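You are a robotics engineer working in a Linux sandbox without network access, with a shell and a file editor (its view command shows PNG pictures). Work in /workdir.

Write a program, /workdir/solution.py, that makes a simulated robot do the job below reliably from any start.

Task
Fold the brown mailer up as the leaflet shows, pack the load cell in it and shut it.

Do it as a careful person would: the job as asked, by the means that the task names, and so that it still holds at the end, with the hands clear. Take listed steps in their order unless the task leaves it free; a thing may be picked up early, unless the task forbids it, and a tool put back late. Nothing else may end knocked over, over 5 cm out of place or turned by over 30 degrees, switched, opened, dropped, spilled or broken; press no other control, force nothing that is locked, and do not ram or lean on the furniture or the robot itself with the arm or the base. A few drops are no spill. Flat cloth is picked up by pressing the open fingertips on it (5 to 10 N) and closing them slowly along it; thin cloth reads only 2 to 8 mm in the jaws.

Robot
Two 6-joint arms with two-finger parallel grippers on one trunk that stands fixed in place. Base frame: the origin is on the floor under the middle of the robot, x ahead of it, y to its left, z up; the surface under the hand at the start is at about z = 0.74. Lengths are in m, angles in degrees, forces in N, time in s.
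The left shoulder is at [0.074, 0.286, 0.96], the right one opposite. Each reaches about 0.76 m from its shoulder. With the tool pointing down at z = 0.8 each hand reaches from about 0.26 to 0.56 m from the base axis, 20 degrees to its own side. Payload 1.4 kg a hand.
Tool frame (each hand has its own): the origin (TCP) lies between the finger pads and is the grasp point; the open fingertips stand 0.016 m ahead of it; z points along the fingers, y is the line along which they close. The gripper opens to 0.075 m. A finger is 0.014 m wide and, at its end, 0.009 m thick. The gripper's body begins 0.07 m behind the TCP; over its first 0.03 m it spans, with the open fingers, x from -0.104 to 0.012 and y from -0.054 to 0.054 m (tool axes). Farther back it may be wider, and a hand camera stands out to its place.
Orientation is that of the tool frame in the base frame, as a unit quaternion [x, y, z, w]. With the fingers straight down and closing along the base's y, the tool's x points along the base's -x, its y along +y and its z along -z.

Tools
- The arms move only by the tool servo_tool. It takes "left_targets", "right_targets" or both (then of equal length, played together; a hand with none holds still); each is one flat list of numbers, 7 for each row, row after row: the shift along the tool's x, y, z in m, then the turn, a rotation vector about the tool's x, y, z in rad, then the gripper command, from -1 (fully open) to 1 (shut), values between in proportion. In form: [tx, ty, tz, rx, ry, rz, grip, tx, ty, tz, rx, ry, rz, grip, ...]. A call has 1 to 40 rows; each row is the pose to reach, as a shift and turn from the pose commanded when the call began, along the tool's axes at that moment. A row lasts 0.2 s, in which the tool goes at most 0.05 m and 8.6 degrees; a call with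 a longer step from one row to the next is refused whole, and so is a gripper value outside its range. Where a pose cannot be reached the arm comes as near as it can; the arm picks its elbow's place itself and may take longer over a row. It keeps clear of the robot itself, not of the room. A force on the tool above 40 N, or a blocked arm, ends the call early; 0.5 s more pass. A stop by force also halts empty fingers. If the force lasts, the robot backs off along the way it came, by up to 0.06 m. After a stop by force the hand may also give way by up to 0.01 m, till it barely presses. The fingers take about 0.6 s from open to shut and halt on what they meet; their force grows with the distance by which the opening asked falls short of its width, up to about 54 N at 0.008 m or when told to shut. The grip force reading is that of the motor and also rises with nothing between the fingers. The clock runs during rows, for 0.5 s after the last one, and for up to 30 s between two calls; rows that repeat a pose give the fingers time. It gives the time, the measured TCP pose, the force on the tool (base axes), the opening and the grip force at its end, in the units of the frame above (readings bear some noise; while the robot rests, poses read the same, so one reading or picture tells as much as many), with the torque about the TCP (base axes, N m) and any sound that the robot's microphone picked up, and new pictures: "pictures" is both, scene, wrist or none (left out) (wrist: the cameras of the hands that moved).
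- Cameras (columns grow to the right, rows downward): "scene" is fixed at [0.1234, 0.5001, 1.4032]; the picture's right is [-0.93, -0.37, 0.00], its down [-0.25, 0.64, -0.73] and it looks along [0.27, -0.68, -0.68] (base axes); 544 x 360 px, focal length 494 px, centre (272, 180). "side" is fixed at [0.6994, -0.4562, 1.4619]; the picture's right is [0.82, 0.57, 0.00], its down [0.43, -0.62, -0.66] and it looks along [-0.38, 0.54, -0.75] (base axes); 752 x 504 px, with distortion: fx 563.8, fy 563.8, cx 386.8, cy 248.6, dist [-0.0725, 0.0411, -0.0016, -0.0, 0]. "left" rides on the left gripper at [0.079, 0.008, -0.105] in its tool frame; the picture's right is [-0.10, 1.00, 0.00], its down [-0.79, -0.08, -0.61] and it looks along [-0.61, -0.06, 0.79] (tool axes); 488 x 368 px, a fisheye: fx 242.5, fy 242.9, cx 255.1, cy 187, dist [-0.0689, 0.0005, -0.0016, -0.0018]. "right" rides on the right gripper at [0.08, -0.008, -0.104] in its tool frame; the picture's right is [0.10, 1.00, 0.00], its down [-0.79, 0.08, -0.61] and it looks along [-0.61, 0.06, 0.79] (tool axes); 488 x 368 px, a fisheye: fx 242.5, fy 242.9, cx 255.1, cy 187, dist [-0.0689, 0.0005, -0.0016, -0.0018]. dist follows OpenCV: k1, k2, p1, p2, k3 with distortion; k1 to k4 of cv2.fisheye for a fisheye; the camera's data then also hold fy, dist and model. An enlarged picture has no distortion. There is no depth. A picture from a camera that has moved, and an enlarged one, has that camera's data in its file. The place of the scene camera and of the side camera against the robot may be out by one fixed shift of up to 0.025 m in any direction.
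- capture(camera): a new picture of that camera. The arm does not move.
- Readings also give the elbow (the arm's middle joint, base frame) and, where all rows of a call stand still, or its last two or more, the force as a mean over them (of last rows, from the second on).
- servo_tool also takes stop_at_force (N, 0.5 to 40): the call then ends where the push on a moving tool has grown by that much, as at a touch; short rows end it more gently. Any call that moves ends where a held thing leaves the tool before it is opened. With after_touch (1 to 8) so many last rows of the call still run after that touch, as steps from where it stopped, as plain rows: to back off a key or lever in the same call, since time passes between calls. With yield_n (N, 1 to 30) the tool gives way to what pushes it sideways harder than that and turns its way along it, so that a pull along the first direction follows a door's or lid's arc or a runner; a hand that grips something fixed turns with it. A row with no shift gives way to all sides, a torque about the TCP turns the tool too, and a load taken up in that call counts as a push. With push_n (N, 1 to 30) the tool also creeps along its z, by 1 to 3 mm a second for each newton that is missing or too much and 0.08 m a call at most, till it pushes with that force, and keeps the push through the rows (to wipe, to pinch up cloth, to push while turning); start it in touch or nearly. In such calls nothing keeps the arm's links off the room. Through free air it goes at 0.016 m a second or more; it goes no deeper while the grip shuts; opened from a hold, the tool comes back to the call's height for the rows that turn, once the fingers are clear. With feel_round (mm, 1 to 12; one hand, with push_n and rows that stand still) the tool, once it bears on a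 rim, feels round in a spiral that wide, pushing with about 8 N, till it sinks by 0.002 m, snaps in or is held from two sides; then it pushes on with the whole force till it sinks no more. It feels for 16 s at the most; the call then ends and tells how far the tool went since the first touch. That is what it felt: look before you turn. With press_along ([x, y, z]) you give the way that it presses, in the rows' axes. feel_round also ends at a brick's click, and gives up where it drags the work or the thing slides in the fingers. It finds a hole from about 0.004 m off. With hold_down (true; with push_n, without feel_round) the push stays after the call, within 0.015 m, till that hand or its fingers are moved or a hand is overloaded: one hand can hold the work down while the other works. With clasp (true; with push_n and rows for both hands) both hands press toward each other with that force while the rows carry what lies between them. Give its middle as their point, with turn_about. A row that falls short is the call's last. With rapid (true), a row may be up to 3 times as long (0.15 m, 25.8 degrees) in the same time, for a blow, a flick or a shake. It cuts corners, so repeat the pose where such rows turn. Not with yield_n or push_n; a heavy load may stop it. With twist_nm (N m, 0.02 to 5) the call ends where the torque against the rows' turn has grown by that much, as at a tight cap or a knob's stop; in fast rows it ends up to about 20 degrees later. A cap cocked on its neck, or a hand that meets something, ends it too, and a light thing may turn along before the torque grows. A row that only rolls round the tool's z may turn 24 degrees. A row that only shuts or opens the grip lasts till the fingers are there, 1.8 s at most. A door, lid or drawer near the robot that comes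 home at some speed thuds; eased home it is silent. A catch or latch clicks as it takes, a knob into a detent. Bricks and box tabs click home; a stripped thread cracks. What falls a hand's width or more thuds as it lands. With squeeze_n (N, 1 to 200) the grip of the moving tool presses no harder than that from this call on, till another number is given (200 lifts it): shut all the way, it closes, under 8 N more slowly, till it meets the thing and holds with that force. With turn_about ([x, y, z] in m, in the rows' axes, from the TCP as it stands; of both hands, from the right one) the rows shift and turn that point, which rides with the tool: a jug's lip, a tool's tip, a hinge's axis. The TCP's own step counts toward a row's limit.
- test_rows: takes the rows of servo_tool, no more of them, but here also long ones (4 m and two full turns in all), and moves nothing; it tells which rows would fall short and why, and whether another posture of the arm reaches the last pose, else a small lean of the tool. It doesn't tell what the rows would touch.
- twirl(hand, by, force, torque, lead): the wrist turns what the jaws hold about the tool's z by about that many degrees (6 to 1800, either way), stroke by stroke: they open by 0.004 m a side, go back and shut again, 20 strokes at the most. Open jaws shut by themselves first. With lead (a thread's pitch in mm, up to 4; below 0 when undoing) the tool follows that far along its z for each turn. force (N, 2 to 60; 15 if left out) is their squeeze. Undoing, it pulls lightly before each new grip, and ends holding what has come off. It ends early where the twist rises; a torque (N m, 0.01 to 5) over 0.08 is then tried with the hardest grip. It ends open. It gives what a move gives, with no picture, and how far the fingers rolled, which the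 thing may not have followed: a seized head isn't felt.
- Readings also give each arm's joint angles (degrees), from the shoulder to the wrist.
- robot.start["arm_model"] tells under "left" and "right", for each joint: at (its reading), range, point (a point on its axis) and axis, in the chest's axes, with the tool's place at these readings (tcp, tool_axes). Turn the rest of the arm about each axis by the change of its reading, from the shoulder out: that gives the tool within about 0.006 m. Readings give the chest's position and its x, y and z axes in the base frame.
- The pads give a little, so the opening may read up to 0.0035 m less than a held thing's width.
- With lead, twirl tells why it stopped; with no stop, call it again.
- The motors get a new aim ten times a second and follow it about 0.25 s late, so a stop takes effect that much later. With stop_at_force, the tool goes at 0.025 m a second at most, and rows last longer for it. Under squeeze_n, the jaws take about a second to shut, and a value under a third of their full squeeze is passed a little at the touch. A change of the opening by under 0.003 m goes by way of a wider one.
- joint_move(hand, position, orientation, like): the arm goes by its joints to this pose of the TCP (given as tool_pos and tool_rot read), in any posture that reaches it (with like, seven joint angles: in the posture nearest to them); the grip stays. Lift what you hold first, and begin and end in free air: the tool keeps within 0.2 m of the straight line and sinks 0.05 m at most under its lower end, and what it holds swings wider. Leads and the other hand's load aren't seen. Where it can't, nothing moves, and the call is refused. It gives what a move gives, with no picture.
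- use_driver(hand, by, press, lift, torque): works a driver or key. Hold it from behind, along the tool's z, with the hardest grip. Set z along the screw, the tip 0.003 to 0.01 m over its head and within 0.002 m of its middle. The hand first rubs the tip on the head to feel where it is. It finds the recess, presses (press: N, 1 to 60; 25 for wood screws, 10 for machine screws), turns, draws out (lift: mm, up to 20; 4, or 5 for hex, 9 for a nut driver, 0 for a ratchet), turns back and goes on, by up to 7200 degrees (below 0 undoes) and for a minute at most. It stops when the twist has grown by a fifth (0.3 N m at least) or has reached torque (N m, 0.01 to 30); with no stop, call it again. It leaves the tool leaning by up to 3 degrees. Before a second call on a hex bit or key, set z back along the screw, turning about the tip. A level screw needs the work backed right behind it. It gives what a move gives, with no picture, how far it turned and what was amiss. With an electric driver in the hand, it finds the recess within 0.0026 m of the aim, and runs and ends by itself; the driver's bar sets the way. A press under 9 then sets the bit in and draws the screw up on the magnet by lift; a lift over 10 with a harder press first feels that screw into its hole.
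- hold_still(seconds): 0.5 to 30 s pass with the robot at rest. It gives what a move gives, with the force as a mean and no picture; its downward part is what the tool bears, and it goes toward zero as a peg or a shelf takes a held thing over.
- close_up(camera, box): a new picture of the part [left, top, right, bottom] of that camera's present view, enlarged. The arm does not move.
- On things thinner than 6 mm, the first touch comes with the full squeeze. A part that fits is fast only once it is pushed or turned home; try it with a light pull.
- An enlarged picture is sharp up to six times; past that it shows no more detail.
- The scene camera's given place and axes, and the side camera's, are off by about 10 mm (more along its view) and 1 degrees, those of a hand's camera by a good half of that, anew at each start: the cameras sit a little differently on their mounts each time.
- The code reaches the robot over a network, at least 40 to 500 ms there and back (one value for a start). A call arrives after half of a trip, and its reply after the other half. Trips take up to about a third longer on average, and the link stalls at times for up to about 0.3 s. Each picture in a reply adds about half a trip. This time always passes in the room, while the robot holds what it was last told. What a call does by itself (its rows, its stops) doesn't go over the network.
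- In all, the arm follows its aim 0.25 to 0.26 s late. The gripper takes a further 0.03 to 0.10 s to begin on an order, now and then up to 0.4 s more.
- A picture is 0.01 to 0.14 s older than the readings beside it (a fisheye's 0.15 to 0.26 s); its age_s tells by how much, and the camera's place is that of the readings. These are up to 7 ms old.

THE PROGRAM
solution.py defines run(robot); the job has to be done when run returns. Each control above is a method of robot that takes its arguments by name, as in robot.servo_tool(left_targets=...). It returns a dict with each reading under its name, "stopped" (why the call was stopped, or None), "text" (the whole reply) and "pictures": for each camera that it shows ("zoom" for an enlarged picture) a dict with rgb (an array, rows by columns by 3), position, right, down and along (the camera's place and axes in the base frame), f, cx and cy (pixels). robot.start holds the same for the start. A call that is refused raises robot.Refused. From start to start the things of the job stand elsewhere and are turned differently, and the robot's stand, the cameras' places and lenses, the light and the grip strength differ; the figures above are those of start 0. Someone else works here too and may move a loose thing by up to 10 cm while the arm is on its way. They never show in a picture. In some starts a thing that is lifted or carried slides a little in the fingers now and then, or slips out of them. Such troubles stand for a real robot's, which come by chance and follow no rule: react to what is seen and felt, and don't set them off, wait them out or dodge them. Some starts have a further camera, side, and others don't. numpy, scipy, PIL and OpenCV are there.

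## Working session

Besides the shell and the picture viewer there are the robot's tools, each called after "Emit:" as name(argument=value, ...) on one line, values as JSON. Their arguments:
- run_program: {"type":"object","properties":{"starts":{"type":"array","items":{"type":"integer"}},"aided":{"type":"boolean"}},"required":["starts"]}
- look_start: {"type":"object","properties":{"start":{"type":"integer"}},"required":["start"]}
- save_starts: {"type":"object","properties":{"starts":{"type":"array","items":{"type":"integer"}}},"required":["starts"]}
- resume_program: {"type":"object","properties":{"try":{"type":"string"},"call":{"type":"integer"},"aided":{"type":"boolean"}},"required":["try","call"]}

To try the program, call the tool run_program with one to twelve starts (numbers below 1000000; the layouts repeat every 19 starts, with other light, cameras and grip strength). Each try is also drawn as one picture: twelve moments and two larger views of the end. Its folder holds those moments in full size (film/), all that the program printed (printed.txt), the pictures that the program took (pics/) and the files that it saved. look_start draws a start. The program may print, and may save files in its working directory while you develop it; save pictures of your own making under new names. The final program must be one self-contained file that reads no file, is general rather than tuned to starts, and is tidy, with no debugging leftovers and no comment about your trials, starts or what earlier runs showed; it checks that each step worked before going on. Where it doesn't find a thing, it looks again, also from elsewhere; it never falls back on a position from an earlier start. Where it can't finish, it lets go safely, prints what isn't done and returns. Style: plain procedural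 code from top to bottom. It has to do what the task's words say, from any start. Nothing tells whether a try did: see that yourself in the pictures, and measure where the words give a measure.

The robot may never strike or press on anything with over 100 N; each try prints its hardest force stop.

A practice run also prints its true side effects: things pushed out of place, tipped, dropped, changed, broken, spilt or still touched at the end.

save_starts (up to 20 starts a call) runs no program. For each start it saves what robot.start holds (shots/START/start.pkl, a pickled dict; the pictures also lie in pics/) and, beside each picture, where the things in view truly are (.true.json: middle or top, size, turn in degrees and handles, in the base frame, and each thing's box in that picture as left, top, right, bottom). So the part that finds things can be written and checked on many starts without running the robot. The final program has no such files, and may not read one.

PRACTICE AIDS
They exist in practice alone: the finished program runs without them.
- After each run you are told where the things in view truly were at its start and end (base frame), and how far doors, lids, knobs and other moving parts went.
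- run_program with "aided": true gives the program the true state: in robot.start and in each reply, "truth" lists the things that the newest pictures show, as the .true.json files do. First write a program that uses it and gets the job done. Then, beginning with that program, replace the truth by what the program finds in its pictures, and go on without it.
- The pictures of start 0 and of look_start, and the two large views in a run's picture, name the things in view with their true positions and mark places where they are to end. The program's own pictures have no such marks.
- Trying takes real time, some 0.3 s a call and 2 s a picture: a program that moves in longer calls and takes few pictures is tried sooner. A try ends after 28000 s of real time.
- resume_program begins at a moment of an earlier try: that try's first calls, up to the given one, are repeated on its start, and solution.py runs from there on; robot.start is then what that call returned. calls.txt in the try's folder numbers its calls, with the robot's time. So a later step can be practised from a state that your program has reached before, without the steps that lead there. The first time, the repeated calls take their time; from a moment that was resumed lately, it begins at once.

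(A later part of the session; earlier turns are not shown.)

```bash
cd /workdir; sed -n 295,640p src/p4.py
```

```text
            continue
        hand, grasp, facing, keys = plan
        fresh, looker = looker == hand, hand
        if not fresh and not found_unmoved(hand):
            continue
        rest = S['angles']['front']
        grip_wall(hand, grasp, facing)
        move(hand, wall_key(grasp, facing, force=2), *keys, step=20, turn=6, hold=1)
        S['mailer'] = keys[-1]['frame']
        options = (wall_key(grasp, a) for a in rest + np.array([5, 15, 25]))
        k = next((k for k in options if room_for(hand, [k, backed(k, 60)]) > 8), eased(keys[-1]))
        move(hand, k, turn=5)
        k = vary(k, -5 * Y, gap=44)
        move(hand, k, step=2, squeeze_n=200)
        move(hand, backed(k, 60))
        expect(8, front=max(rest, 53))
        look(hand, 14)
    raise Trouble('the mailer does not come to its place')


def carry_to_bench():
    """Bring the mailer within reach of both hands, with room for the right one beside it."""
    area = S['area']
    y = max(area['tape'] + np.interp(area['tape'], [-70, -50], [260, 248]), 40)
    S['bench'] = kept_clear(on_table(np.clip(min(area['far'] - 130, 605 - y), 403, 415), y, -89))
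    carry_to(S['bench'])


def side_grasp(hand, y=-80):
    return 31 * SIDE[hand], y, 48 * SIDE[hand], -SIDE[hand]


def let_go(hand):
    """Take this hand off the front wall; one that nothing else holds is first eased back."""
    if hand in S['holds']:
        k = eased(S['holds'].pop(hand))
        if not S['holds'] and not any(map(side_is_locked, HANDS)):
            k = tilted(k, -44 * Y, rx(17))
            expect(12, front=62)
        move(hand, k, turn=4, hold=1)
        k = vary(k, gap=22)
        move(hand, k, squeeze_n=200)
        move(hand, backed(k, 25), backed(k, 50, 40), backed(k, 70, 90))


def hold_front(hand, y=-80):
    """Have this hand, leaning to its own side, hold the front wall upright; the other one lets go of it."""
    if hand not in S['holds']:
        if not S['holds']:
            park(OTHER[hand])
        look(hand)
        grasp = side_grasp(hand, y)
        grip_wall(hand, grasp, min(max(S['angles']['front'] + 6, 65), 90))
        S['holds'][hand] = None
        let_go(OTHER[hand])
        if side_is_locked(hand) and S['angles']['front'] < 80:
            move(hand, wall_key(grasp, 75, force=7), wall_key(grasp, 102, force=8), step=8, turn=4, hold=3)
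        if not lies_at(S['bench'], 30):
            k = wall_key(grasp, 90, force=1)
            move(hand, k, vary(k, frame=S['bench']), step=8, turn=4, hold=2)
            short = apply(inv(S['bench']) @ tool_pose(hand), END) - k['place']
            S['mailer'] = S['bench'] @ pose(short * [1, 1, 0])
        S['holds'][hand] = wall_key(grasp, 90, force=3)
        move(hand, S['holds'][hand], step=8, turn=4, hold=2)
        expect(4, front=90)


# ---------------------------------------------------------------- the back wall

def behind_lid(radius, angle):
    return key((0, 44 + radius * cos(angle), radius * sin(angle)), lean(180, 90, 62), (0, -7.5, END[2]))


def get_under_lid():
    """Tip the blank up by its front wall, and put the left fingers under the lid's end."""
    under, grasp, rest = lean(180, 90, 50), (-22, -66, 0, 1), S['angles']['front']
    travel('left', key((0, 262, 90), under))
    move('left', key((0, 262, 12), under))
    grip_wall('right', grasp, rest + 8)
    move('right', wall_key(grasp, rest), vary(wall_key(grasp, 30), 18 * Z),
         vary(wall_key(grasp, min(rest - 22, 30)), 36 * Z), turn=4, hold=2)
    move('left', key((0, 192, 14), under), step=20, hold=1)
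    k = wall_key(grasp, rest - 8)
    move('right', vary(k, 10 * Z), k, step=8, turn=4, hold=1)
    k = vary(k, gap=30)
    move('right', k, hold=1, squeeze_n=200)
    move('right', backed(k, 40), backed(k, 55, 25), hold=1)


def crease_back_wall():
    """While the right hand pins the base, swing the lid over and press the wall well beyond upright."""
    turn, start = lean(180, -90, 40), S['angles']['back']
    press = key((0, -22, CARD), turn, tip(turn, -Z), 0, -20 * Z)
    if start < 15:
        get_under_lid()
    else:
        travel('left', behind_lid(215, start - 8))
        move('left', behind_lid(190, start - 12), behind_lid(149, start - 12))
    travel('right', eased(press, (0, -10, 90)))
    move('right', eased(press, 25 * Z), hold=1)
    move('right', eased(press), press, step=8, hold=1)
    swing = [behind_lid(150.5 - angle / 8, angle) for angle in (12, 25, 40, 55, 70, 85, 100, 112) if angle > start - 12]
    down = [behind_lid(*spot) for spot in ((139, 100), (140, 85), (138, 70), (120, 66), (90, 63), (60, 58), (42, 54))]
    over = [touch('back', 0, 86, {'back': angle}, lean(180, 90, by), force=force) for angle, by, force in
            ((70, 60, 2), (85, 55, 3), (100, 50, 3.5), (110, 45, 4), (120, 40, 4), (128, 35, 4))]
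    flat = [vary(touch('back', 0, 86, {'back': angle}, lean(180, 90, by)), push=np.array([0, -1, -7]))
            for angle, by in ((128, 35), (141, 30))]
    move('left', *swing, step=15, hold=1)
    move('left', *down, *over, flat[0], step=15, hold=1)
    move('right', eased(press), backed(press, 110), vary(backed(press, 110), -80 * Y), step=20)
    move('left', flat[1], step=6, hold=1)
    wait(5)
    move('left', *[eased(k) for k in (over + flat)[::-1]], backed(over[0], 110), step=15)
    park('left')
    expect(10, front=S['angles']['front'], lid=2)
    expect(28, back=80)


def raise_back_wall():
    for _ in range(4):
        if S['angles']['back'] < 45:
            if S['angles']['front'] < 40:
                raise_front_wall()
            carry_to(on_table(415, np.clip(S['area']['tape'] + 140, 0, 60), 5))
            park('left')
            look('right')
        crease_back_wall()
        look('right')
        if S['angles']['back'] > 76:
            return
    raise Trouble('the back wall does not stay up')


# ---------------------------------------------------------------- ears and side walls

def side_lean(hand, camera, towards, by):
    """As lean, with the azimuths meant for the right hand and mirrored for the left."""
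    return lean(camera, towards, by) if SIDE[hand] > 0 else lean(180 - camera, 180 - towards, by)


def fold_ear(hand, wall):
    s, name = SIDE[hand], wall + 'ear' + TAG[hand]

    def at(angle, slant, off=0, force=0):
        if wall == 'front':
            y, turn = -63, side_lean(hand, -20, -20, 46)
        else:
            y, turn = 68, side_lean(hand, np.interp(angle, [0, 50], [-75 + slant / 2, -100]),
                                    np.interp(angle, [10, 60], [slant, -60]), 52)
        return touch(name, s * 99, y, {**S['angles'], name: angle}, turn, off, force)

    off = 12 if wall == 'front' else 18
    slant = max((0, -12, -24, -34), key=lambda slant: min(leeway(hand, at(0, slant, off)), 12))
    start, keys = at(0, slant, off), [at(angle, slant, force=1.5) for angle in np.linspace(10, 155, 9)]
    travel(hand, vary(start, (s * 50, 0, 80)))
    move(hand, vary(start, (s * 30, 0, 8)), start)
    move(hand, *keys, step=12, hold=6)
    move(hand, *[eased(k) for k in keys[:2:-2]], eased(keys[3], (s * 40, 0, 40)), eased(keys[3], (s * 50, 0, 80)))
    expect(34, **{name: 82})


def fold_ears(hand):
    hold_front(OTHER[hand])
    look(hand)
    for _ in range(3):
        walls = [wall for wall in ('back', 'front') if S['angles'][wall + 'ear' + TAG[hand]] < 60]
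        if not walls:
            return
        for wall in walls:
            fold_ear(hand, wall)
        look(hand, 5)
    raise Trouble(f'the {hand} ears do not stay in')


def side_turn(hand, outwards, forwards):
    """Fingers closing across the side wall, the hand leant outwards and to the front."""
    return rx(forwards) @ ry(SIDE[hand] * outwards) @ lean(-90, 0, 0)


def roll_keys(hand):
    """The inner finger takes the side flap up and over; the outer one comes to lie behind the outer wall."""
    s, keys = SIDE[hand], []
    for *bends, outwards, gap, force in (
            (15, 3, 2, 55, 0, 1), (35, 5, 3, 55, 0, 1), (55, 6, 4, 50, 0, 1), (75, 8, 5, 45, 0, 1),
            (90, 12, 8, 40, 20, 2), (90, 35, 10, 40, 48, 3), (90, 60, 10, 40, 58, 3),
            (90, 85, 10, 40, None, 3), (90, 100, 12, 38, None, 4)):
        angles, turn = side_state(hand, bends), side_turn(hand, outwards, min(10 + bends[0] / 4, 30))
        place, way = on_panel('inner' + TAG[hand], s * 162, -6, angles)
        if gap is None:
            gap = (74.6 - s * place[0]) / cos(outwards) - abs(tip(turn, way, 0, -s * X)[1])
        keys.append(key(place, turn, tip(turn, way, gap, -s * X), gap, force * way))
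    return keys


def lift_side(hand):
    """Bring the side flap upright; to get under a flat one, the holding hand tips the mailer."""
    s, other, keys = SIDE[hand], OTHER[hand], roll_keys(hand)
    held, turn, outer = S['holds'][other], keys[0]['turn'], S['angles']['outer' + TAG[hand]]
    if outer < 20:
        k = key((s * 207, -8, 7), turn, tip(turn, -Z))
        travel(hand, vary(k, (s * 10, 0, 90)))
        move(hand, k)
        move(other, eased(held), tilted(eased(held), -s * 73.2 * X, ry(-s * 12), 4 * Z), hold=2)
        move(hand, vary(k, (-s * 44, 0, 2)), hold=1)
        move_both({other: held, hand: keys[0]}, step=10, turn=4)
    else:
        k = touch('inner' + TAG[hand], s * 162, -6, S['angles'], keys[1]['turn'], 14)
        travel(hand, vary(k, (s * 40, 0, 90)))
        move(hand, vary(k, (s * 40, 0, 10)), k)
    move(hand, *keys[1 + (outer > 30) + (outer > 55):4], step=15, hold=1)
    return keys


def raise_right_side():
    hold_front('left')
    look('right')
    keys = lift_side('right')
    move('right', keys[4], hold=2)
    move('right', eased(keys[3]), eased(keys[2]), backed(keys[2], 40), backed(keys[2], 40, 70))
    expect(18, outerR=42)
    look('right', 5)
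    if S['angles']['outerR'] < 22:
        raise Trouble('the right side wall does not come up')


def side_key(hand, outwards, gap, x, force=0, y=1, z=14, forwards=38):
    """Fingers astride the side wall, the outer one at x."""
    s, turn = SIDE[hand], side_turn(hand, outwards, forwards)
    return key((s * x, y, z), turn, (0, s * np.sign(turn[0, 1]) * gap / 2, END[2]), gap, -force * Z)


def gather_side(hand):
    """Take a side wall that has been rolled over before between the fingers, and stand it up."""
    s = SIDE[hand]
    keys = [vary(side_key(hand, outwards, gap, x, 0, 1, z, forwards), way=-s * X) for x, z, outwards, gap, forwards in
            ((128, 24, 45, 44, 30), (103, 32, 45, 40, 30), (89, 42, 24, 36, 34), (75, 42, 4, 34, 38))]
    if S['angles']['outer' + TAG[hand]] > 75:
        travel(hand, vary(keys[-1], (s * 30, -5, 90)))
        move(hand, vary(keys[-1], (s * 8, 0, 25)), vary(keys[-1], s * 8 * X), keys[-1], step=10, hold=1)
    else:
        travel(hand, vary(keys[0], (s * 45, 0, 90)))
        move(hand, vary(keys[0], (s * 25, 0, 15)), keys[0], hold=1)
        press_through(hand, keys[1:], (1.5, 3, 4, 5), S['holds'][OTHER[hand]])


def tuck_side(hand):
    """Roll the inner wall over the ears and down into the tray, between the fingers."""
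    if max(S['angles'][name + TAG[hand]] for name in ('top', 'inner')) > 30:
        gather_side(hand)
        keys = [vary(side_key(hand, 0, gap, 75, z=z), push=np.array([-SIDE[hand] * inwards, 0, -3]))
                for gap, z, inwards in ((32, 30, 2), (26, 20, 1))]
    else:
        move(hand, *lift_side(hand)[4:], step=8, hold=1)
        keys = [side_key(hand, 28, 46, 76, 2, -3, 13, 32), side_key(hand, 15, 42, 76, 2, -1, 13, 35),
                side_key(hand, 5, 38, 76, 1)]
    move(hand, *keys, step=6, turn=4, hold=2)
    move_both({hand: side_key(hand, 0, 13, 76, z=16), OTHER[hand]: S['holds'][OTHER[hand]]}, step=4, hold=1)
    if opening(hand) > 20:
        raise Trouble(f'the {hand} inner wall did not come down')


def seat_tab(hand):
    """Squeeze the inner wall against the outer one, and rock them inwards till the tab clicks into the base."""
    forwards = max((38, 43, 48), key=lambda by: min(leeway(hand, side_key(hand, -12, 0, 69.7, 5, forwards=by)), 6))
    move(hand, side_key(hand, 0, 0, 69.7, 0, forwards / 2 - 18, 16, forwards), turn=4, hold=1, squeeze_n=10)
    if not 6 < opening(hand) < 16:
        raise Trouble(f'the {hand} inner wall did not come down')
    _, y, z = fingertips(hand)
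    for force, leans in ((5, (0, 7, 10, 13, 16, 19, 22)), (8, (0, 8, 13, 18, 23))):
        for k in [side_key(hand, -by, 0, 69.7, force, y, z, forwards) for by in leans]:
            if not S['clicked'] and leeway(hand, k) > -12 and between_arms(hand, key_pose(k), 10) > 5:
                move(hand, k, step=10, turn=2, hold=2, squeeze_n=12)
    move(hand, side_key(hand, 0, 0, 69.7, 3, y, z, forwards), turn=3, hold=2)


def leave_side(hand):
    k = side_key(hand, 0, 26, 82.7) if S['clicked'] else side_key(hand, 20, 60, 95)
    move(hand, k, step=8, hold=1, squeeze_n=200)
    move(hand, vary(k, (0, -10, 50)), step=15)
    move(hand, vary(k, (SIDE[hand] * 40, -5, 110)))


def crease(name, angles, along):
    """A point on a lid panel's crease, the way the unbent panel points from it, and the way it folds."""
    frame = panel_frames({**angles, name: 0})[name]
    _, point, axis, _ = PANELS[name]
    return apply(frame, point + along * abs(axis)), frame[:3, :3] @ np.cross(Z, axis), frame[:3, 2]


def wing_turn(hand, angles):
    """Fingers pointing in at a wing and closing across the lid, the hand raised a little along the lid."""
    tilt = 38 if hand == 'left' else 16
    _, out, fold = crease('wing' + TAG[hand], angles, 0)
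    up = np.cross(out, fold)
    up *= np.sign(up[2])
    along, down = -out * cos(tilt) - up * sin(tilt), out * sin(tilt) - up * cos(tilt)
    return np.stack([down, np.cross(along, down), along], 1)


def lid_key(hand, angles, gap=0, force=0):
    """Fingers astride the lid, from its side and across the flat wing."""
    point, out, _ = crease('wing' + TAG[hand], angles, 132)
    return key(point - 18 * out, wing_turn(hand, angles), END, gap, -force * Z)


def grip_lid(hand):
    k = lid_key(hand, S['angles'], 44)
    travel(hand, vary(k, (SIDE[hand] * 80, 0, 55)))
    move(hand, vary(k, (SIDE[hand] * 65, 0, 24)), hold=1)
    move(hand, k, step=10, hold=1)
    pinch_shut(hand, k, 'lid')


def leave_lid(hand, k):
    k = eased(k, gap=44)
    move(hand, vary(k, gap=0), turn=4, hold=1)
    move(hand, k, squeeze_n=200)
    move(hand, vary(k, (SIDE[hand] * 70, 0, 26)), vary(k, (SIDE[hand] * 80, 0, 55)), step=15)


def seat_with_lid_drawn(hand):
    """Seat the tab while the other hand holds the back wall upright: its ear cannot enter a locked wall."""
    other, own_frame = OTHER[hand], S['mailer']
    move(hand, side_key(hand, 0, 13, 76, z=16), step=4, hold=1)
    let_go(other)
    expect(4, **side_state(hand, LOCKED))
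    look(other, 8)
    grip_lid(other)
    keys = [lid_key(other, {'back': back}, force=force) for back, force in ((80, 1), (93, 4), (86, 0))]
    move(other, *keys[int(S['angles']['back'] > 75):2], step=6, turn=4, hold=2)
    expect(12, back=86)
    S['mailer'] = own_frame
    seat_tab(hand)
    leave_lid(other, keys[2])


def side_is_locked(hand):
    return S['angles']['outer' + TAG[hand]] > 75 and S['angles']['inner' + TAG[hand]] > 85


def open_side():
    """The first side wall that has sprung open, or whose tab has not clicked and is worth another try."""
    return next((hand for hand in HANDS if not side_is_locked(hand) or S['unheard'].get(hand, 3) < 3), None)


def close_side(hand):
```

```bash
cd /workdir; cat src/p3.py
```

```text
# ---------------------------------------------------------------- key poses

END = np.array([0, 0, 17.5])        # between the fingertips
X, Y, Z = np.eye(3)
FLOOR_PLAN = on_table(0, 0, 0)
NUDGES = [spin(2 * unit(np.array(axis))) for axis in product((-1, 0, 1), repeat=3)]
DETOURS = [(0, 0, 0), (0, 0, 35), (0, 40, 15), (-40, 0, 20), (0, 0, 80), (0, 80, 40), (-50, 50, 60)]
DECK = np.array([[0, 0, 860]]), np.array([[207, 410, 25]])      # the robot's own deck, as a box
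DECK_EDGES = np.array(list(product([207], range(-410, 411, 20), (835, 885))))


def key(place, turn, point=END, gap=0, push=(0, 0, 0), frame=None):
    """A point of the tool at a place in the mailer's frame, with the hand's turn, its gap and its push."""
    return {'frame': S['mailer'] if frame is None else frame, 'place': np.array(place, float), 'turn': turn,
            'point': np.array(point, float), 'gap': gap, 'push': np.array(push, float)}


def key_at(tool, gap):
    return key((0, 0, 0), np.eye(3), (0, 0, 0), gap, frame=tool)


def vary(k, by=(0, 0, 0), **changes):
    return {**k, 'place': k['place'] + by, **changes}


def eased(k, by=(0, 0, 0), **changes):
    return vary(k, by, push=np.zeros(3), **changes)


def backed(k, distance, up=0):
    return eased(k, up * Z - distance * k['turn'][:, 2])


def tilted(k, pivot, turn, by=(0, 0, 0)):
    """This key, turned about a point of the mailer and shifted."""
    return vary(k, frame=k['frame'] @ pose(pivot - turn @ pivot + by, turn))


def key_pose(k):
    return k['frame'] @ pose(k['place'] - k['turn'] @ k['point'], k['turn'])


def lean(camera, towards, by):
    """Fingers down and the camera at one azimuth; then the hand leant over towards another."""
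    return rz(towards) @ ry(by) @ rz(camera - towards) @ rx(180)


def tip(turn, way, gap=0, finger=None):
    """The point of the fingertips that leads that way; with finger, of the finger on that side alone."""
    x, y, _ = np.tanh(8 * turn.T @ way)
    if finger is None:
        return np.array([7 * x, (gap / 2 + 7.5) * y, END[2]])
    return np.array([7 * x, np.sign(turn[:, 1] @ finger) * (gap / 2 + 3.75) + 3.75 * y, END[2]])


def on_panel(name, x, y, angles, off=0):
    """A point of the flat blank's underside, or that far off it, as it lies now; and the way it folds."""
    frame = panel_frames(angles)[name]
    return apply(frame, [x, y, -CARD / 2 - off]), frame[:3, 2]


def touch(name, x, y, angles, turn, off=0, force=0, gap=0, finger=None):
    place, way = on_panel(name, x, y, angles, off)
    return key(place, turn, tip(turn, way, gap, finger), gap, force * way)


def fingertips(hand, point=END):
    return apply(inv(S['mailer']) @ tool_pose(hand), point)


def joints_for(hand, k):
    """The joint angles to ask for, so that the soft arm comes to this key and pushes as it says; and their margin."""
    q, margin = inverse(hand, key_pose(k))
    if k['push'].any():
        q = q + np.degrees(jacobian(hand, q, k['point']).T @ k['frame'][:3, :3] @ k['push'] / STIFFNESS)
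    q = q - S['offsets'][hand]
    return q, min(margin + 3, inverse(hand, forward(hand, q))[1], (q - LIMITS[:, 0]).min(), (LIMITS[:, 1] - q).min())


def command(hand, k):
    """The pose to ask for at this key. At the edge of the arm's reach, the hand is turned as little as will do."""
    for _ in range(12):
        q, margin = joints_for(hand, k)
        if margin > 2:
            return forward(hand, q)
        k = max((vary(k, turn=turn @ k['turn']) for turn in NUDGES), key=lambda trial: joints_for(hand, trial)[1])
    raise Trouble(f'the {hand} hand cannot reach')


def leeway(hand, k):
    """The least room that the arm has at this key: to its limits, the deck, the table and what stands there."""
    tool, area = key_pose(k), S['area']
    q, margin = joints_for(hand, k)
    if margin < -4:
        return 3 * margin
    corners = hand_corners(tool, k['gap'])
    every, body = corners.reshape(-1, 3), corners[10:].reshape(-1, 3)
    _, y, height = (body - TABLE * Z).T
    beyond_tape = np.maximum(height - 190, (height - (area['tape'] - 50 - y)) / 1.4)
    leaflet = area['far'] + 0.3 * (every[:, 2] - TABLE) - every[:, 0]
    deck = [min(box_distance(hand_corners(there, k['gap']).reshape(-1, 3), *DECK),
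                box_distance(apply(inv(there), DECK_EDGES), *hand_boxes(k['gap'])))
            for there in (tool, forward(hand, q))]
    return min(3 * margin, *deck, height.min() + 5, beyond_tape.min() + 10, leaflet.min())


def between_arms(hand, tool, gap):
    """The distance from this arm, with its tool at this pose, to the other arm."""
    other = OTHER[hand]
    there = tool_pose(other)
    arms = [(tool, gap, arm_points(hand, tool)), (there, opening(other), arm_points(other, there))]
    distances = [norm(arms[0][2][:, None] - arms[1][2], axis=2).min() - 2 * ARM_RADIUS]
    for (mine, my_gap, _), (theirs, their_gap, balls) in (arms, arms[::-1]):
        corners = hand_corners(theirs, their_gap).reshape(-1, 3)
        distances += [box_distance(apply(inv(mine), corners), *hand_boxes(my_gap)),
                      box_distance(apply(inv(mine), balls), *hand_boxes(my_gap)) - ARM_RADIUS]
    return min(distances)


def room_by_card(k):
    places, _, owners = COARSE_RIM
    card = place_points(placed_panels(inv(key_pose(k)) @ S['mailer'], S['angles']), places, owners)
    return box_distance(card, *hand_boxes(k['gap']))


def room_beside(hand, k):
    """The distance from this key's arm to the other arm, and from its hand to the mailer."""
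    return min(room_by_card(k), between_arms(hand, key_pose(k), k['gap']))


def room_for(hand, keys):
    return min(leeway(hand, k) for k in keys)


# ---------------------------------------------------------------- motion

def note(reply):
    S['reply'] = reply
    S['clicked'] |= 'click' in str(reply.get('heard'))
    return reply


def set_aim(hand, aim):
    """Go to this pose by the joints, which also settles what the commanded pose is after a stop."""
    try:
        note(S['robot'].joint_move(hand=hand, position=(aim[:3, 3] / 1000).tolist(),
                                   orientation=Rotation.from_matrix(aim[:3, :3]).as_quat().tolist()))
        S['aim'][hand] = aim
        S['adrift'].discard(hand)
    except S['robot'].Refused:
        S['aim'][hand] = reading(hand)
        S['adrift'].add(hand)


def play(paths, **options):
    """Run a list of (pose, gap) rows for each hand named."""
    length = max(map(len, paths.values()))
    paths = {hand: rows + rows[-1:] * (length - len(rows)) for hand, rows in paths.items()}
    count, targets = min(length, 40), {}
    for hand, rows in paths.items():
        steps = [(inv(S['aim'][hand]) @ aim, gap) for aim, gap in rows[:count]]
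        targets[hand + '_targets'] = [float(x) for step, gap in steps for x in (
            *step[:3, 3] / 1000, *np.radians(spin_of(step[:3, :3])), np.clip(1 - gap / 37.5, -1, 1))]
    try:
        reply = note(S['robot'].servo_tool(pictures='none', **targets, **options))
    except S['robot'].Refused as refusal:
        raise Trouble(f'a move was refused: {refusal}')
    stop = reply['stopped']
    if stop and 'left the tool' not in stop:        # card that gives way in the jaws is told as a lost hold
        for hand in HANDS:
            S['gap'][hand] = opening(hand)
            set_aim(hand, reading(hand))
        raise Trouble(stop)
    done = int(stop.split('row ')[1].split()[0]) if stop else count
    for hand, rows in paths.items():
        S['aim'][hand], S['gap'][hand] = rows[done - 1]
    for hand in HANDS:
        if stop or any(name.startswith(hand) and 'out of reach' in name for name in reply):
            set_aim(hand, S['aim'][hand])
    done -= bool(stop)
    if done < length:
        return play({hand: rows[done:] for hand, rows in paths.items()}, **options)
    return reply


def straight_rows(hand, keys, step=30, turn=7, hold=0):
    rows, start, gap = [], S['aim'][hand], S['gap'][hand]
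    for k in keys:
        goal = command(hand, k)
        shift, swing = goal[:3, 3] - start[:3, 3], spin_of(start[:3, :3].T @ goal[:3, :3])
        count = max(1, int(np.ceil(max(norm(shift) / step, norm(swing) / turn))))
        rows += [(pose(start[:3, 3] + u * shift, start[:3, :3] @ spin(u * swing)), gap + u * (k['gap'] - gap))
                 for u in np.arange(1, count + 1) / count]
        start, gap = goal, k['gap']
    return rows + rows[-1:] * hold


def move(hand, *keys, step=30, turn=7, hold=0, **options):
    return play({hand: straight_rows(hand, keys, step, turn, hold)}, **options)


def move_both(keys, step=30, turn=7, hold=0, **options):
    return play({hand: straight_rows(hand, [k], step, turn, hold) for hand, k in keys.items()}, **options)


def settle(hand, k, way, **options):
    """Go to this key, and make up for what the joints' friction leaves the hand short of it along one way."""
    asked = k
    for _ in range(3):
        move(hand, asked, hold=2, **options)
        error = (apply(inv(k['frame']) @ tool_pose(hand), k['point']) - k['place']) @ way
        if abs(error) < 2:
            break
        asked = vary(asked, -np.clip(error, -5, 5) * way)


def press_through(hand, keys, forces, steady=None):
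    """Go from key to key, pushing harder along each one's way where the hand lags; gives the last lag.

    A key for the other hand makes that one steady the work and push the opposite way.
    """
    forces = list(forces)
    for k in keys:
        while True:
            push = forces[0] * k['way']
            both = {hand: vary(k, push=k['push'] + push)}
            if steady:
                both[OTHER[hand]] = vary(steady, push=steady['push'] - push * [0.8, 0.8, 0])
            move_both(both, step=12, hold=1)
            lag = (k['place'] - fingertips(hand, k['point'])) @ k['way']
            if lag < 3 or len(forces) == 1:
                break
            forces.pop(0)
    return lag


def travel(hand, k, hold=1, **options):
    """Through free air, with all joints turning evenly; the path is raised or bowed out where it lacks room."""
    start, goal = S['aim'][hand], command(hand, k)
    a, b = inverse(hand, start)[0], inverse(hand, goal)[0]

    def along(u, detour):
        here = forward(hand, a + u * (b - a)) if u < 1 else goal.copy()
        here[2, 3] = max(here[2, 3], start[2, 3] + u * (goal[2, 3] - start[2, 3]))
        here[:3, 3] += min(1, 1.5 * sin(180 * u)) * np.array(detour) * [1, -SIDE[hand], 1]
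        return here

    def room(detour):
        keys = [key_at(corrected(hand, along(u, detour)), max(k['gap'], S['gap'][hand]))
                for u in np.linspace(0.1, 0.9, 9)]
        return min(12, *[min(room_beside(hand, there), 2 * leeway(hand, there) - 6) for there in keys])

    detour = DETOURS[0]
    if S['mailer'] is not None and room(detour) < 12:
        detour = max(DETOURS, key=lambda detour: room(detour) - norm(detour) / 30)
    rows, last = [], start
    for u in np.linspace(0, 1, 201):
        here = along(u, detour)
        change = inv(last) @ here
        if u == 1 or norm(change[:3, 3]) > 36 or np.trace(change[:3, :3]) < 1 + 2 * cos(6.5):
            rows.append((here, k['gap']))
            last = here
    play({hand: rows + rows[-1:] * hold}, **options)
    if hand in S['adrift']:
        set_aim(hand, goal)


def wait(seconds):
    note(S['robot'].hold_still(seconds=seconds))


def park_key(hand):
    return key((280, -360 * SIDE[hand], 250), lean(180, 0, 0), END, 75, frame=FLOOR_PLAN)


def park(hand):
    travel(hand, park_key(hand), 0, squeeze_n=200)


def pinch_shut(hand, k, what, squeeze=45):
    """Close the fingers at this key and make sure that one sheet of card is between them."""
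    move(hand, eased(k, gap=0), hold=1, squeeze_n=squeeze)
    if not 0.7 < opening(hand) < 4.5:
        raise Trouble(f'the {hand} hand missed the {what}')


def stand_back():
    """Open the fingers a little, draw them out along their own length and take both hands away."""
    S['holds'].clear()
    for hand in HANDS:
        try:
            k = key_at(tool_pose(hand), min(opening(hand) + 20, 75))
            if k['frame'][2, 3] < TABLE + 190:
                move(hand, k, hold=2, squeeze_n=200)
                out = backed(k, 60)
                move(hand, out, step=15)
                move(hand, vary(out, k['frame'][2, :3] * 60))
            park(hand)
        except Trouble:
            set_aim(hand, key_pose(park_key(hand)))


# ---------------------------------------------------------------- looking

LOCKED, SPRUNG = (90, 80, 100), (50, 52, 65)        # a side wall's outer, top and inner crease
SIDE_STATES = (LOCKED, SPRUNG, (50, 17, 72), (52, 50, 2), (45, 3, 2), (0, 0, 0))


def towards_shoulder(hand, place):
    return azimuth(shoulder(hand)[:2] - place[:2])


def sight_keys(hand, target, options, least=25):
    """Of these (camera, towards, by, distance), those from which the hand can look at a place on the table."""
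    home = towards_shoulder(hand, target)
    for camera, towards, by, distance in options:
        point = S['mounts'][hand][:3, 3] + distance * np.array([-sin(22), 0, cos(22)])
        k = key(target - TABLE * Z, lean(home + camera, home + towards, by), point, 75, frame=FLOOR_PLAN)
        if leeway(hand, k) > least and (S['mailer'] is None or room_beside(hand, k) > 35):
            yield k


def glance(hand):
    return make_view(hand, S['robot'].capture(camera=hand)['pictures'][hand])


def snapshot(hand, k):
    travel(hand, k, 2, squeeze_n=200)
    return glance(hand)


def expect(spread, **angles):
    """Note the angles that creases should now have, and how far off they may be."""
    S['angles'].update(angles)
    S['unsure'].update(dict.fromkeys(angles, spread))


def suspect(*states):
    """Note other states, as crease angles, in which the mailer may be found."""
    S['maybe'] = states


def side_state(hand, bends):
    return dict(zip([name + TAG[hand] for name in ('outer', 'top', 'inner')], bends))


def fit_mailer(view, slack):
    """The share of the silhouette that agrees, the pose and the crease angles that suit this view best."""
    loose = ('front', 'back', 'lid', 'flap', 'outerL', 'outerR', 'wingL', 'wingR')
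    sides = [side_state(hand, bends) for hand in S['unheard'] for bends in SIDE_STATES]
    fits = []
    for state in ({}, *S['maybe'], *sides):
        spreads = {**{name: 5 for name in loose if S['angles'][name]}, **S['unsure'], **dict.fromkeys(state, 7)}
        score, frame, angles = rough_fit(view, S['mailer'], {**S['angles'], **state}, spreads, slack)
        frame, angles, share = fine_fit(view, frame, angles, list(spreads))
        fits.append((score + 10000 * share - 150 * bool(state), share, on_table(*planar(frame)), angles))
    return max(fits, key=lambda fit: fit[0])[1:]


def look(hand, slack=10):
    """Measure the mailer's pose and its doubtful creases with this hand's camera; in doubt, from elsewhere too."""
    s, seen, fits = SIDE[hand], [], []
    target = apply(S['mailer'], [0, 10, 35 if S['angles']['back'] > 30 else 0])
    options = [(s * camera, s * towards, by, distance) for distance in (280, 330, 390)
               for camera, towards in ((40, 10), (10, 10), (40, 40), (-30, -10), (-70, 0), (80, 0))
               for by in (12, 25, 0, 40)]
    for k in sight_keys(hand, target, options):
        if all(norm(key_pose(k)[:3, 3] - place) > 45 for place in seen):
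            seen.append(key_pose(k)[:3, 3])
            view = snapshot(hand, k)
            fits.append((*fit_mailer(view, slack), view))
            if fits[-1][0] < 0.6:
                fits.append((*fit_mailer(view, 40), view))
            if fits[-1][0] > 0.86 - 0.06 * len(seen) or len(seen) == 3:
                break
    share, frame, angles, view = max(fits, key=lambda fit: fit[0], default=(0, None, None, None))
    if share < 0.6:
        raise Trouble('the mailer cannot be made out')
    S.update(mailer=frame, angles=angles, unsure={}, maybe=())
    return view


def survey():
    """Raise the hands, and find the blank and the free part of the table."""
    for hand in HANDS:
        k = key_at(reading(hand), 75)
        move(hand, backed(k, max(TABLE + 250 - k['frame'][2, 3], 0)))
        park(hand)
        set_aim(hand, S['aim'][hand])
    for inwards, by in ((60, 0), (170, 10), (120, 25)):
        views = [snapshot(hand, vary(park_key(hand), (3 * by, SIDE[hand] * inwards, 0), turn=lean(180, 180, by)))
                 for hand in HANDS]
        S['area'] = find_work_area(views)
        frame, share = max(map(find_blank, views), key=lambda found: found[1]) if S['area'] else (None, 0)
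        if share > 0.55:
            S['mailer'] = frame
            return
    raise Trouble('the blank is not in sight')


def spread_out(hand, keys, count):
    """So many of these keys, as unlike in the arm's joints as can be, in an order that keeps moves short."""
    joints = np.array([inverse(hand, key_pose(k))[0] for k in keys]) * [2, 2, 2, 1, 1, 0.6]
    chosen = [0]
    while len(chosen) < min(count, len(keys)):
        chosen.append(norm(joints[:, None] - joints[chosen], axis=2).min(1).argmax())
    return [keys[i] for i in sorted(chosen, key=lambda i: joints[i, 5])]


def find_fingertip(grey, guess):
    left, top = np.round(guess).astype(int) - [30, 32]
    window = cv2.resize(grey[top:top + 80, left:left + 60], None, fx=4, fy=4, interpolation=cv2.INTER_CUBIC)
    threshold = (np.percentile(window[-40:], 15) + np.percentile(window[:100], 40)) / 2
    _, labels, stats, _ = cv2.connectedComponentsWithStats(np.uint8(window < threshold))
    rows, columns = np.nonzero(labels == 1 + stats[1:, cv2.CC_STAT_AREA].argmax())
    return np.array([columns[rows < rows.min() + 6].mean() + 0.5, rows.min() + 0.5]) / 4 - 0.5 + [left, top]


def solve_calibration(sightings):
    """Joint offsets and camera mounts with which all views agree on one blank that lies on the table."""
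    open_tips = np.array([[5, -38.5, 16], [5, 38.5, 16]])
    lenses, tips = {view['hand']: view['lens'] for view, _ in sightings}, {}
    for hand in HANDS:
        grey = np.median([view['grey'] for view, _ in sightings if view['hand'] == hand], 0)
        guesses = project(lenses[hand], apply(inv(S['stated mounts'][hand]), open_tips))
        tips[hand] = np.array([find_fingertip(grey, guess) for guess in guesses])
    spread = np.array([30, 30, 6] + ([2] * 6 + [6, 6, 9] + [0.6] * 3) * 2)

    def unpack(v):
        parts = dict(zip(HANDS, v[3:].reshape(2, 12)))
        return (S['mailer'] @ pose([v[0], v[1], 0], rz(v[2])), {hand: parts[hand][:6] for hand in HANDS},
                {hand: S['stated mounts'][hand] @ twist(parts[hand][6:]) for hand in HANDS})

    def residuals(v):
        frame, offsets, mounts = unpack(v)
        errors = []
        for view, seen in sightings:
            tool = forward(view['hand'], view['joints'] + offsets[view['hand']])
            error, end = tool @ mounts[view['hand']] @ seen @ inv(frame), apply(tool, END)
            errors += [*(apply(error, end) - end), *spin_of(error[:3, :3]) * 4]
        for hand in HANDS:
            errors += list(3 * (project(lenses[hand], apply(inv(mounts[hand]), open_tips)) - tips[hand]).ravel())
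        return np.r_[errors, 0.7 * v / spread]

    result = least_squares(residuals, np.zeros(27), loss='soft_l1', f_scale=1.5, x_scale=spread)
    return *unpack(result.x), abs(result.fun[:6 * len(sightings)]).max()


def calibrate():
    """Use the flat blank as a target, to learn how far joints and cameras are from what they read."""
    options = [(towards + camera, towards, by, distance) for distance, camera, towards, by in
               product((260, 320), (0, -50, 50), (0, -45, 45), (10, -5, 25, 40))]
    sightings = []
    for hand, count in (('left', 6), ('right', 6), ('left', 1)):
        park(OTHER[hand])
        keys = list(sight_keys(hand, apply(S['mailer'], [0, 35, 0]), options))
        for k in spread_out(hand, keys, count) if keys else []:
            view = snapshot(hand, k)
            frame, _, share = fine_fit(view, find_blank(view)[0], {}, [], level=False)
            if share > 0.75:
                sightings.append((view, inv(camera_pose(view)) @ frame))
                S['mailer'] = on_table(*planar(frame))
    views = [view for view, _ in sightings]
    if any(sum(view['hand'] == hand for view in views) < 4 for hand in HANDS):
        raise Trouble('too few good views of the blank')
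    frame, offsets, mounts, worst = solve_calibration(sightings)
    if worst > 8:
        raise Trouble('the views of the blank do not agree')
    S.update(mailer=frame, offsets=offsets, mounts=mounts)
    S['area'] = find_work_area(views) or S['area']
    S['cell'] = find_disc(views, cell_ground(), CELL_HEIGHT)[0]


def cell_ground():
    area, xs, ys = S['area'], GRID[:, 0, 0], GRID[0, :, 1]
    strip = GRID[(xs > area['near'] - 30) & (xs < area['far'] + 20)]
    return strip[:, (ys > area['tape'] - 190) & (ys < area['left'] + 30)]


def cell_seen_near(view, place, within, least=0.6):
    """Whether this view shows the cell's top so near to a place; if so, the cell's place is brought up to date."""
    reach = within + 42
    grid = place + np.mgrid[-reach:reach + 1, -reach:reach + 1].transpose(1, 2, 0)
    spot, score = find_disc([view], grid, CELL_HEIGHT)
    found = score > least and norm(spot - place) < within
    if found:
        S['cell'] = spot
    return found


def look_for_cell(hand):
    """Find the cell's top from close by; if it is not where it was, search the table and look again."""
    options = [(camera, 0, by, distance) for distance in (230, 290, 350) for by in (0, 12, 25, 40)
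               for camera in (45, -45, 0, 90, -90)]
    middle = np.array([(S['area']['near'] + S['area']['far']) / 2, S['area']['tape'] + 60])
    for overview in (False, False, True, False):
        place = middle if overview else S['cell']
        k = next(sight_keys(hand, np.r_[place, TABLE + CELL_HEIGHT], options[40:] if overview else options), None)
        if k:
            view = snapshot(hand, k)
            if cell_seen_near(view, place, 25):
                return
            S['cell'] = find_disc([view], cell_ground(), CELL_HEIGHT)[0]
    raise Trouble('the load cell is not in sight')
```

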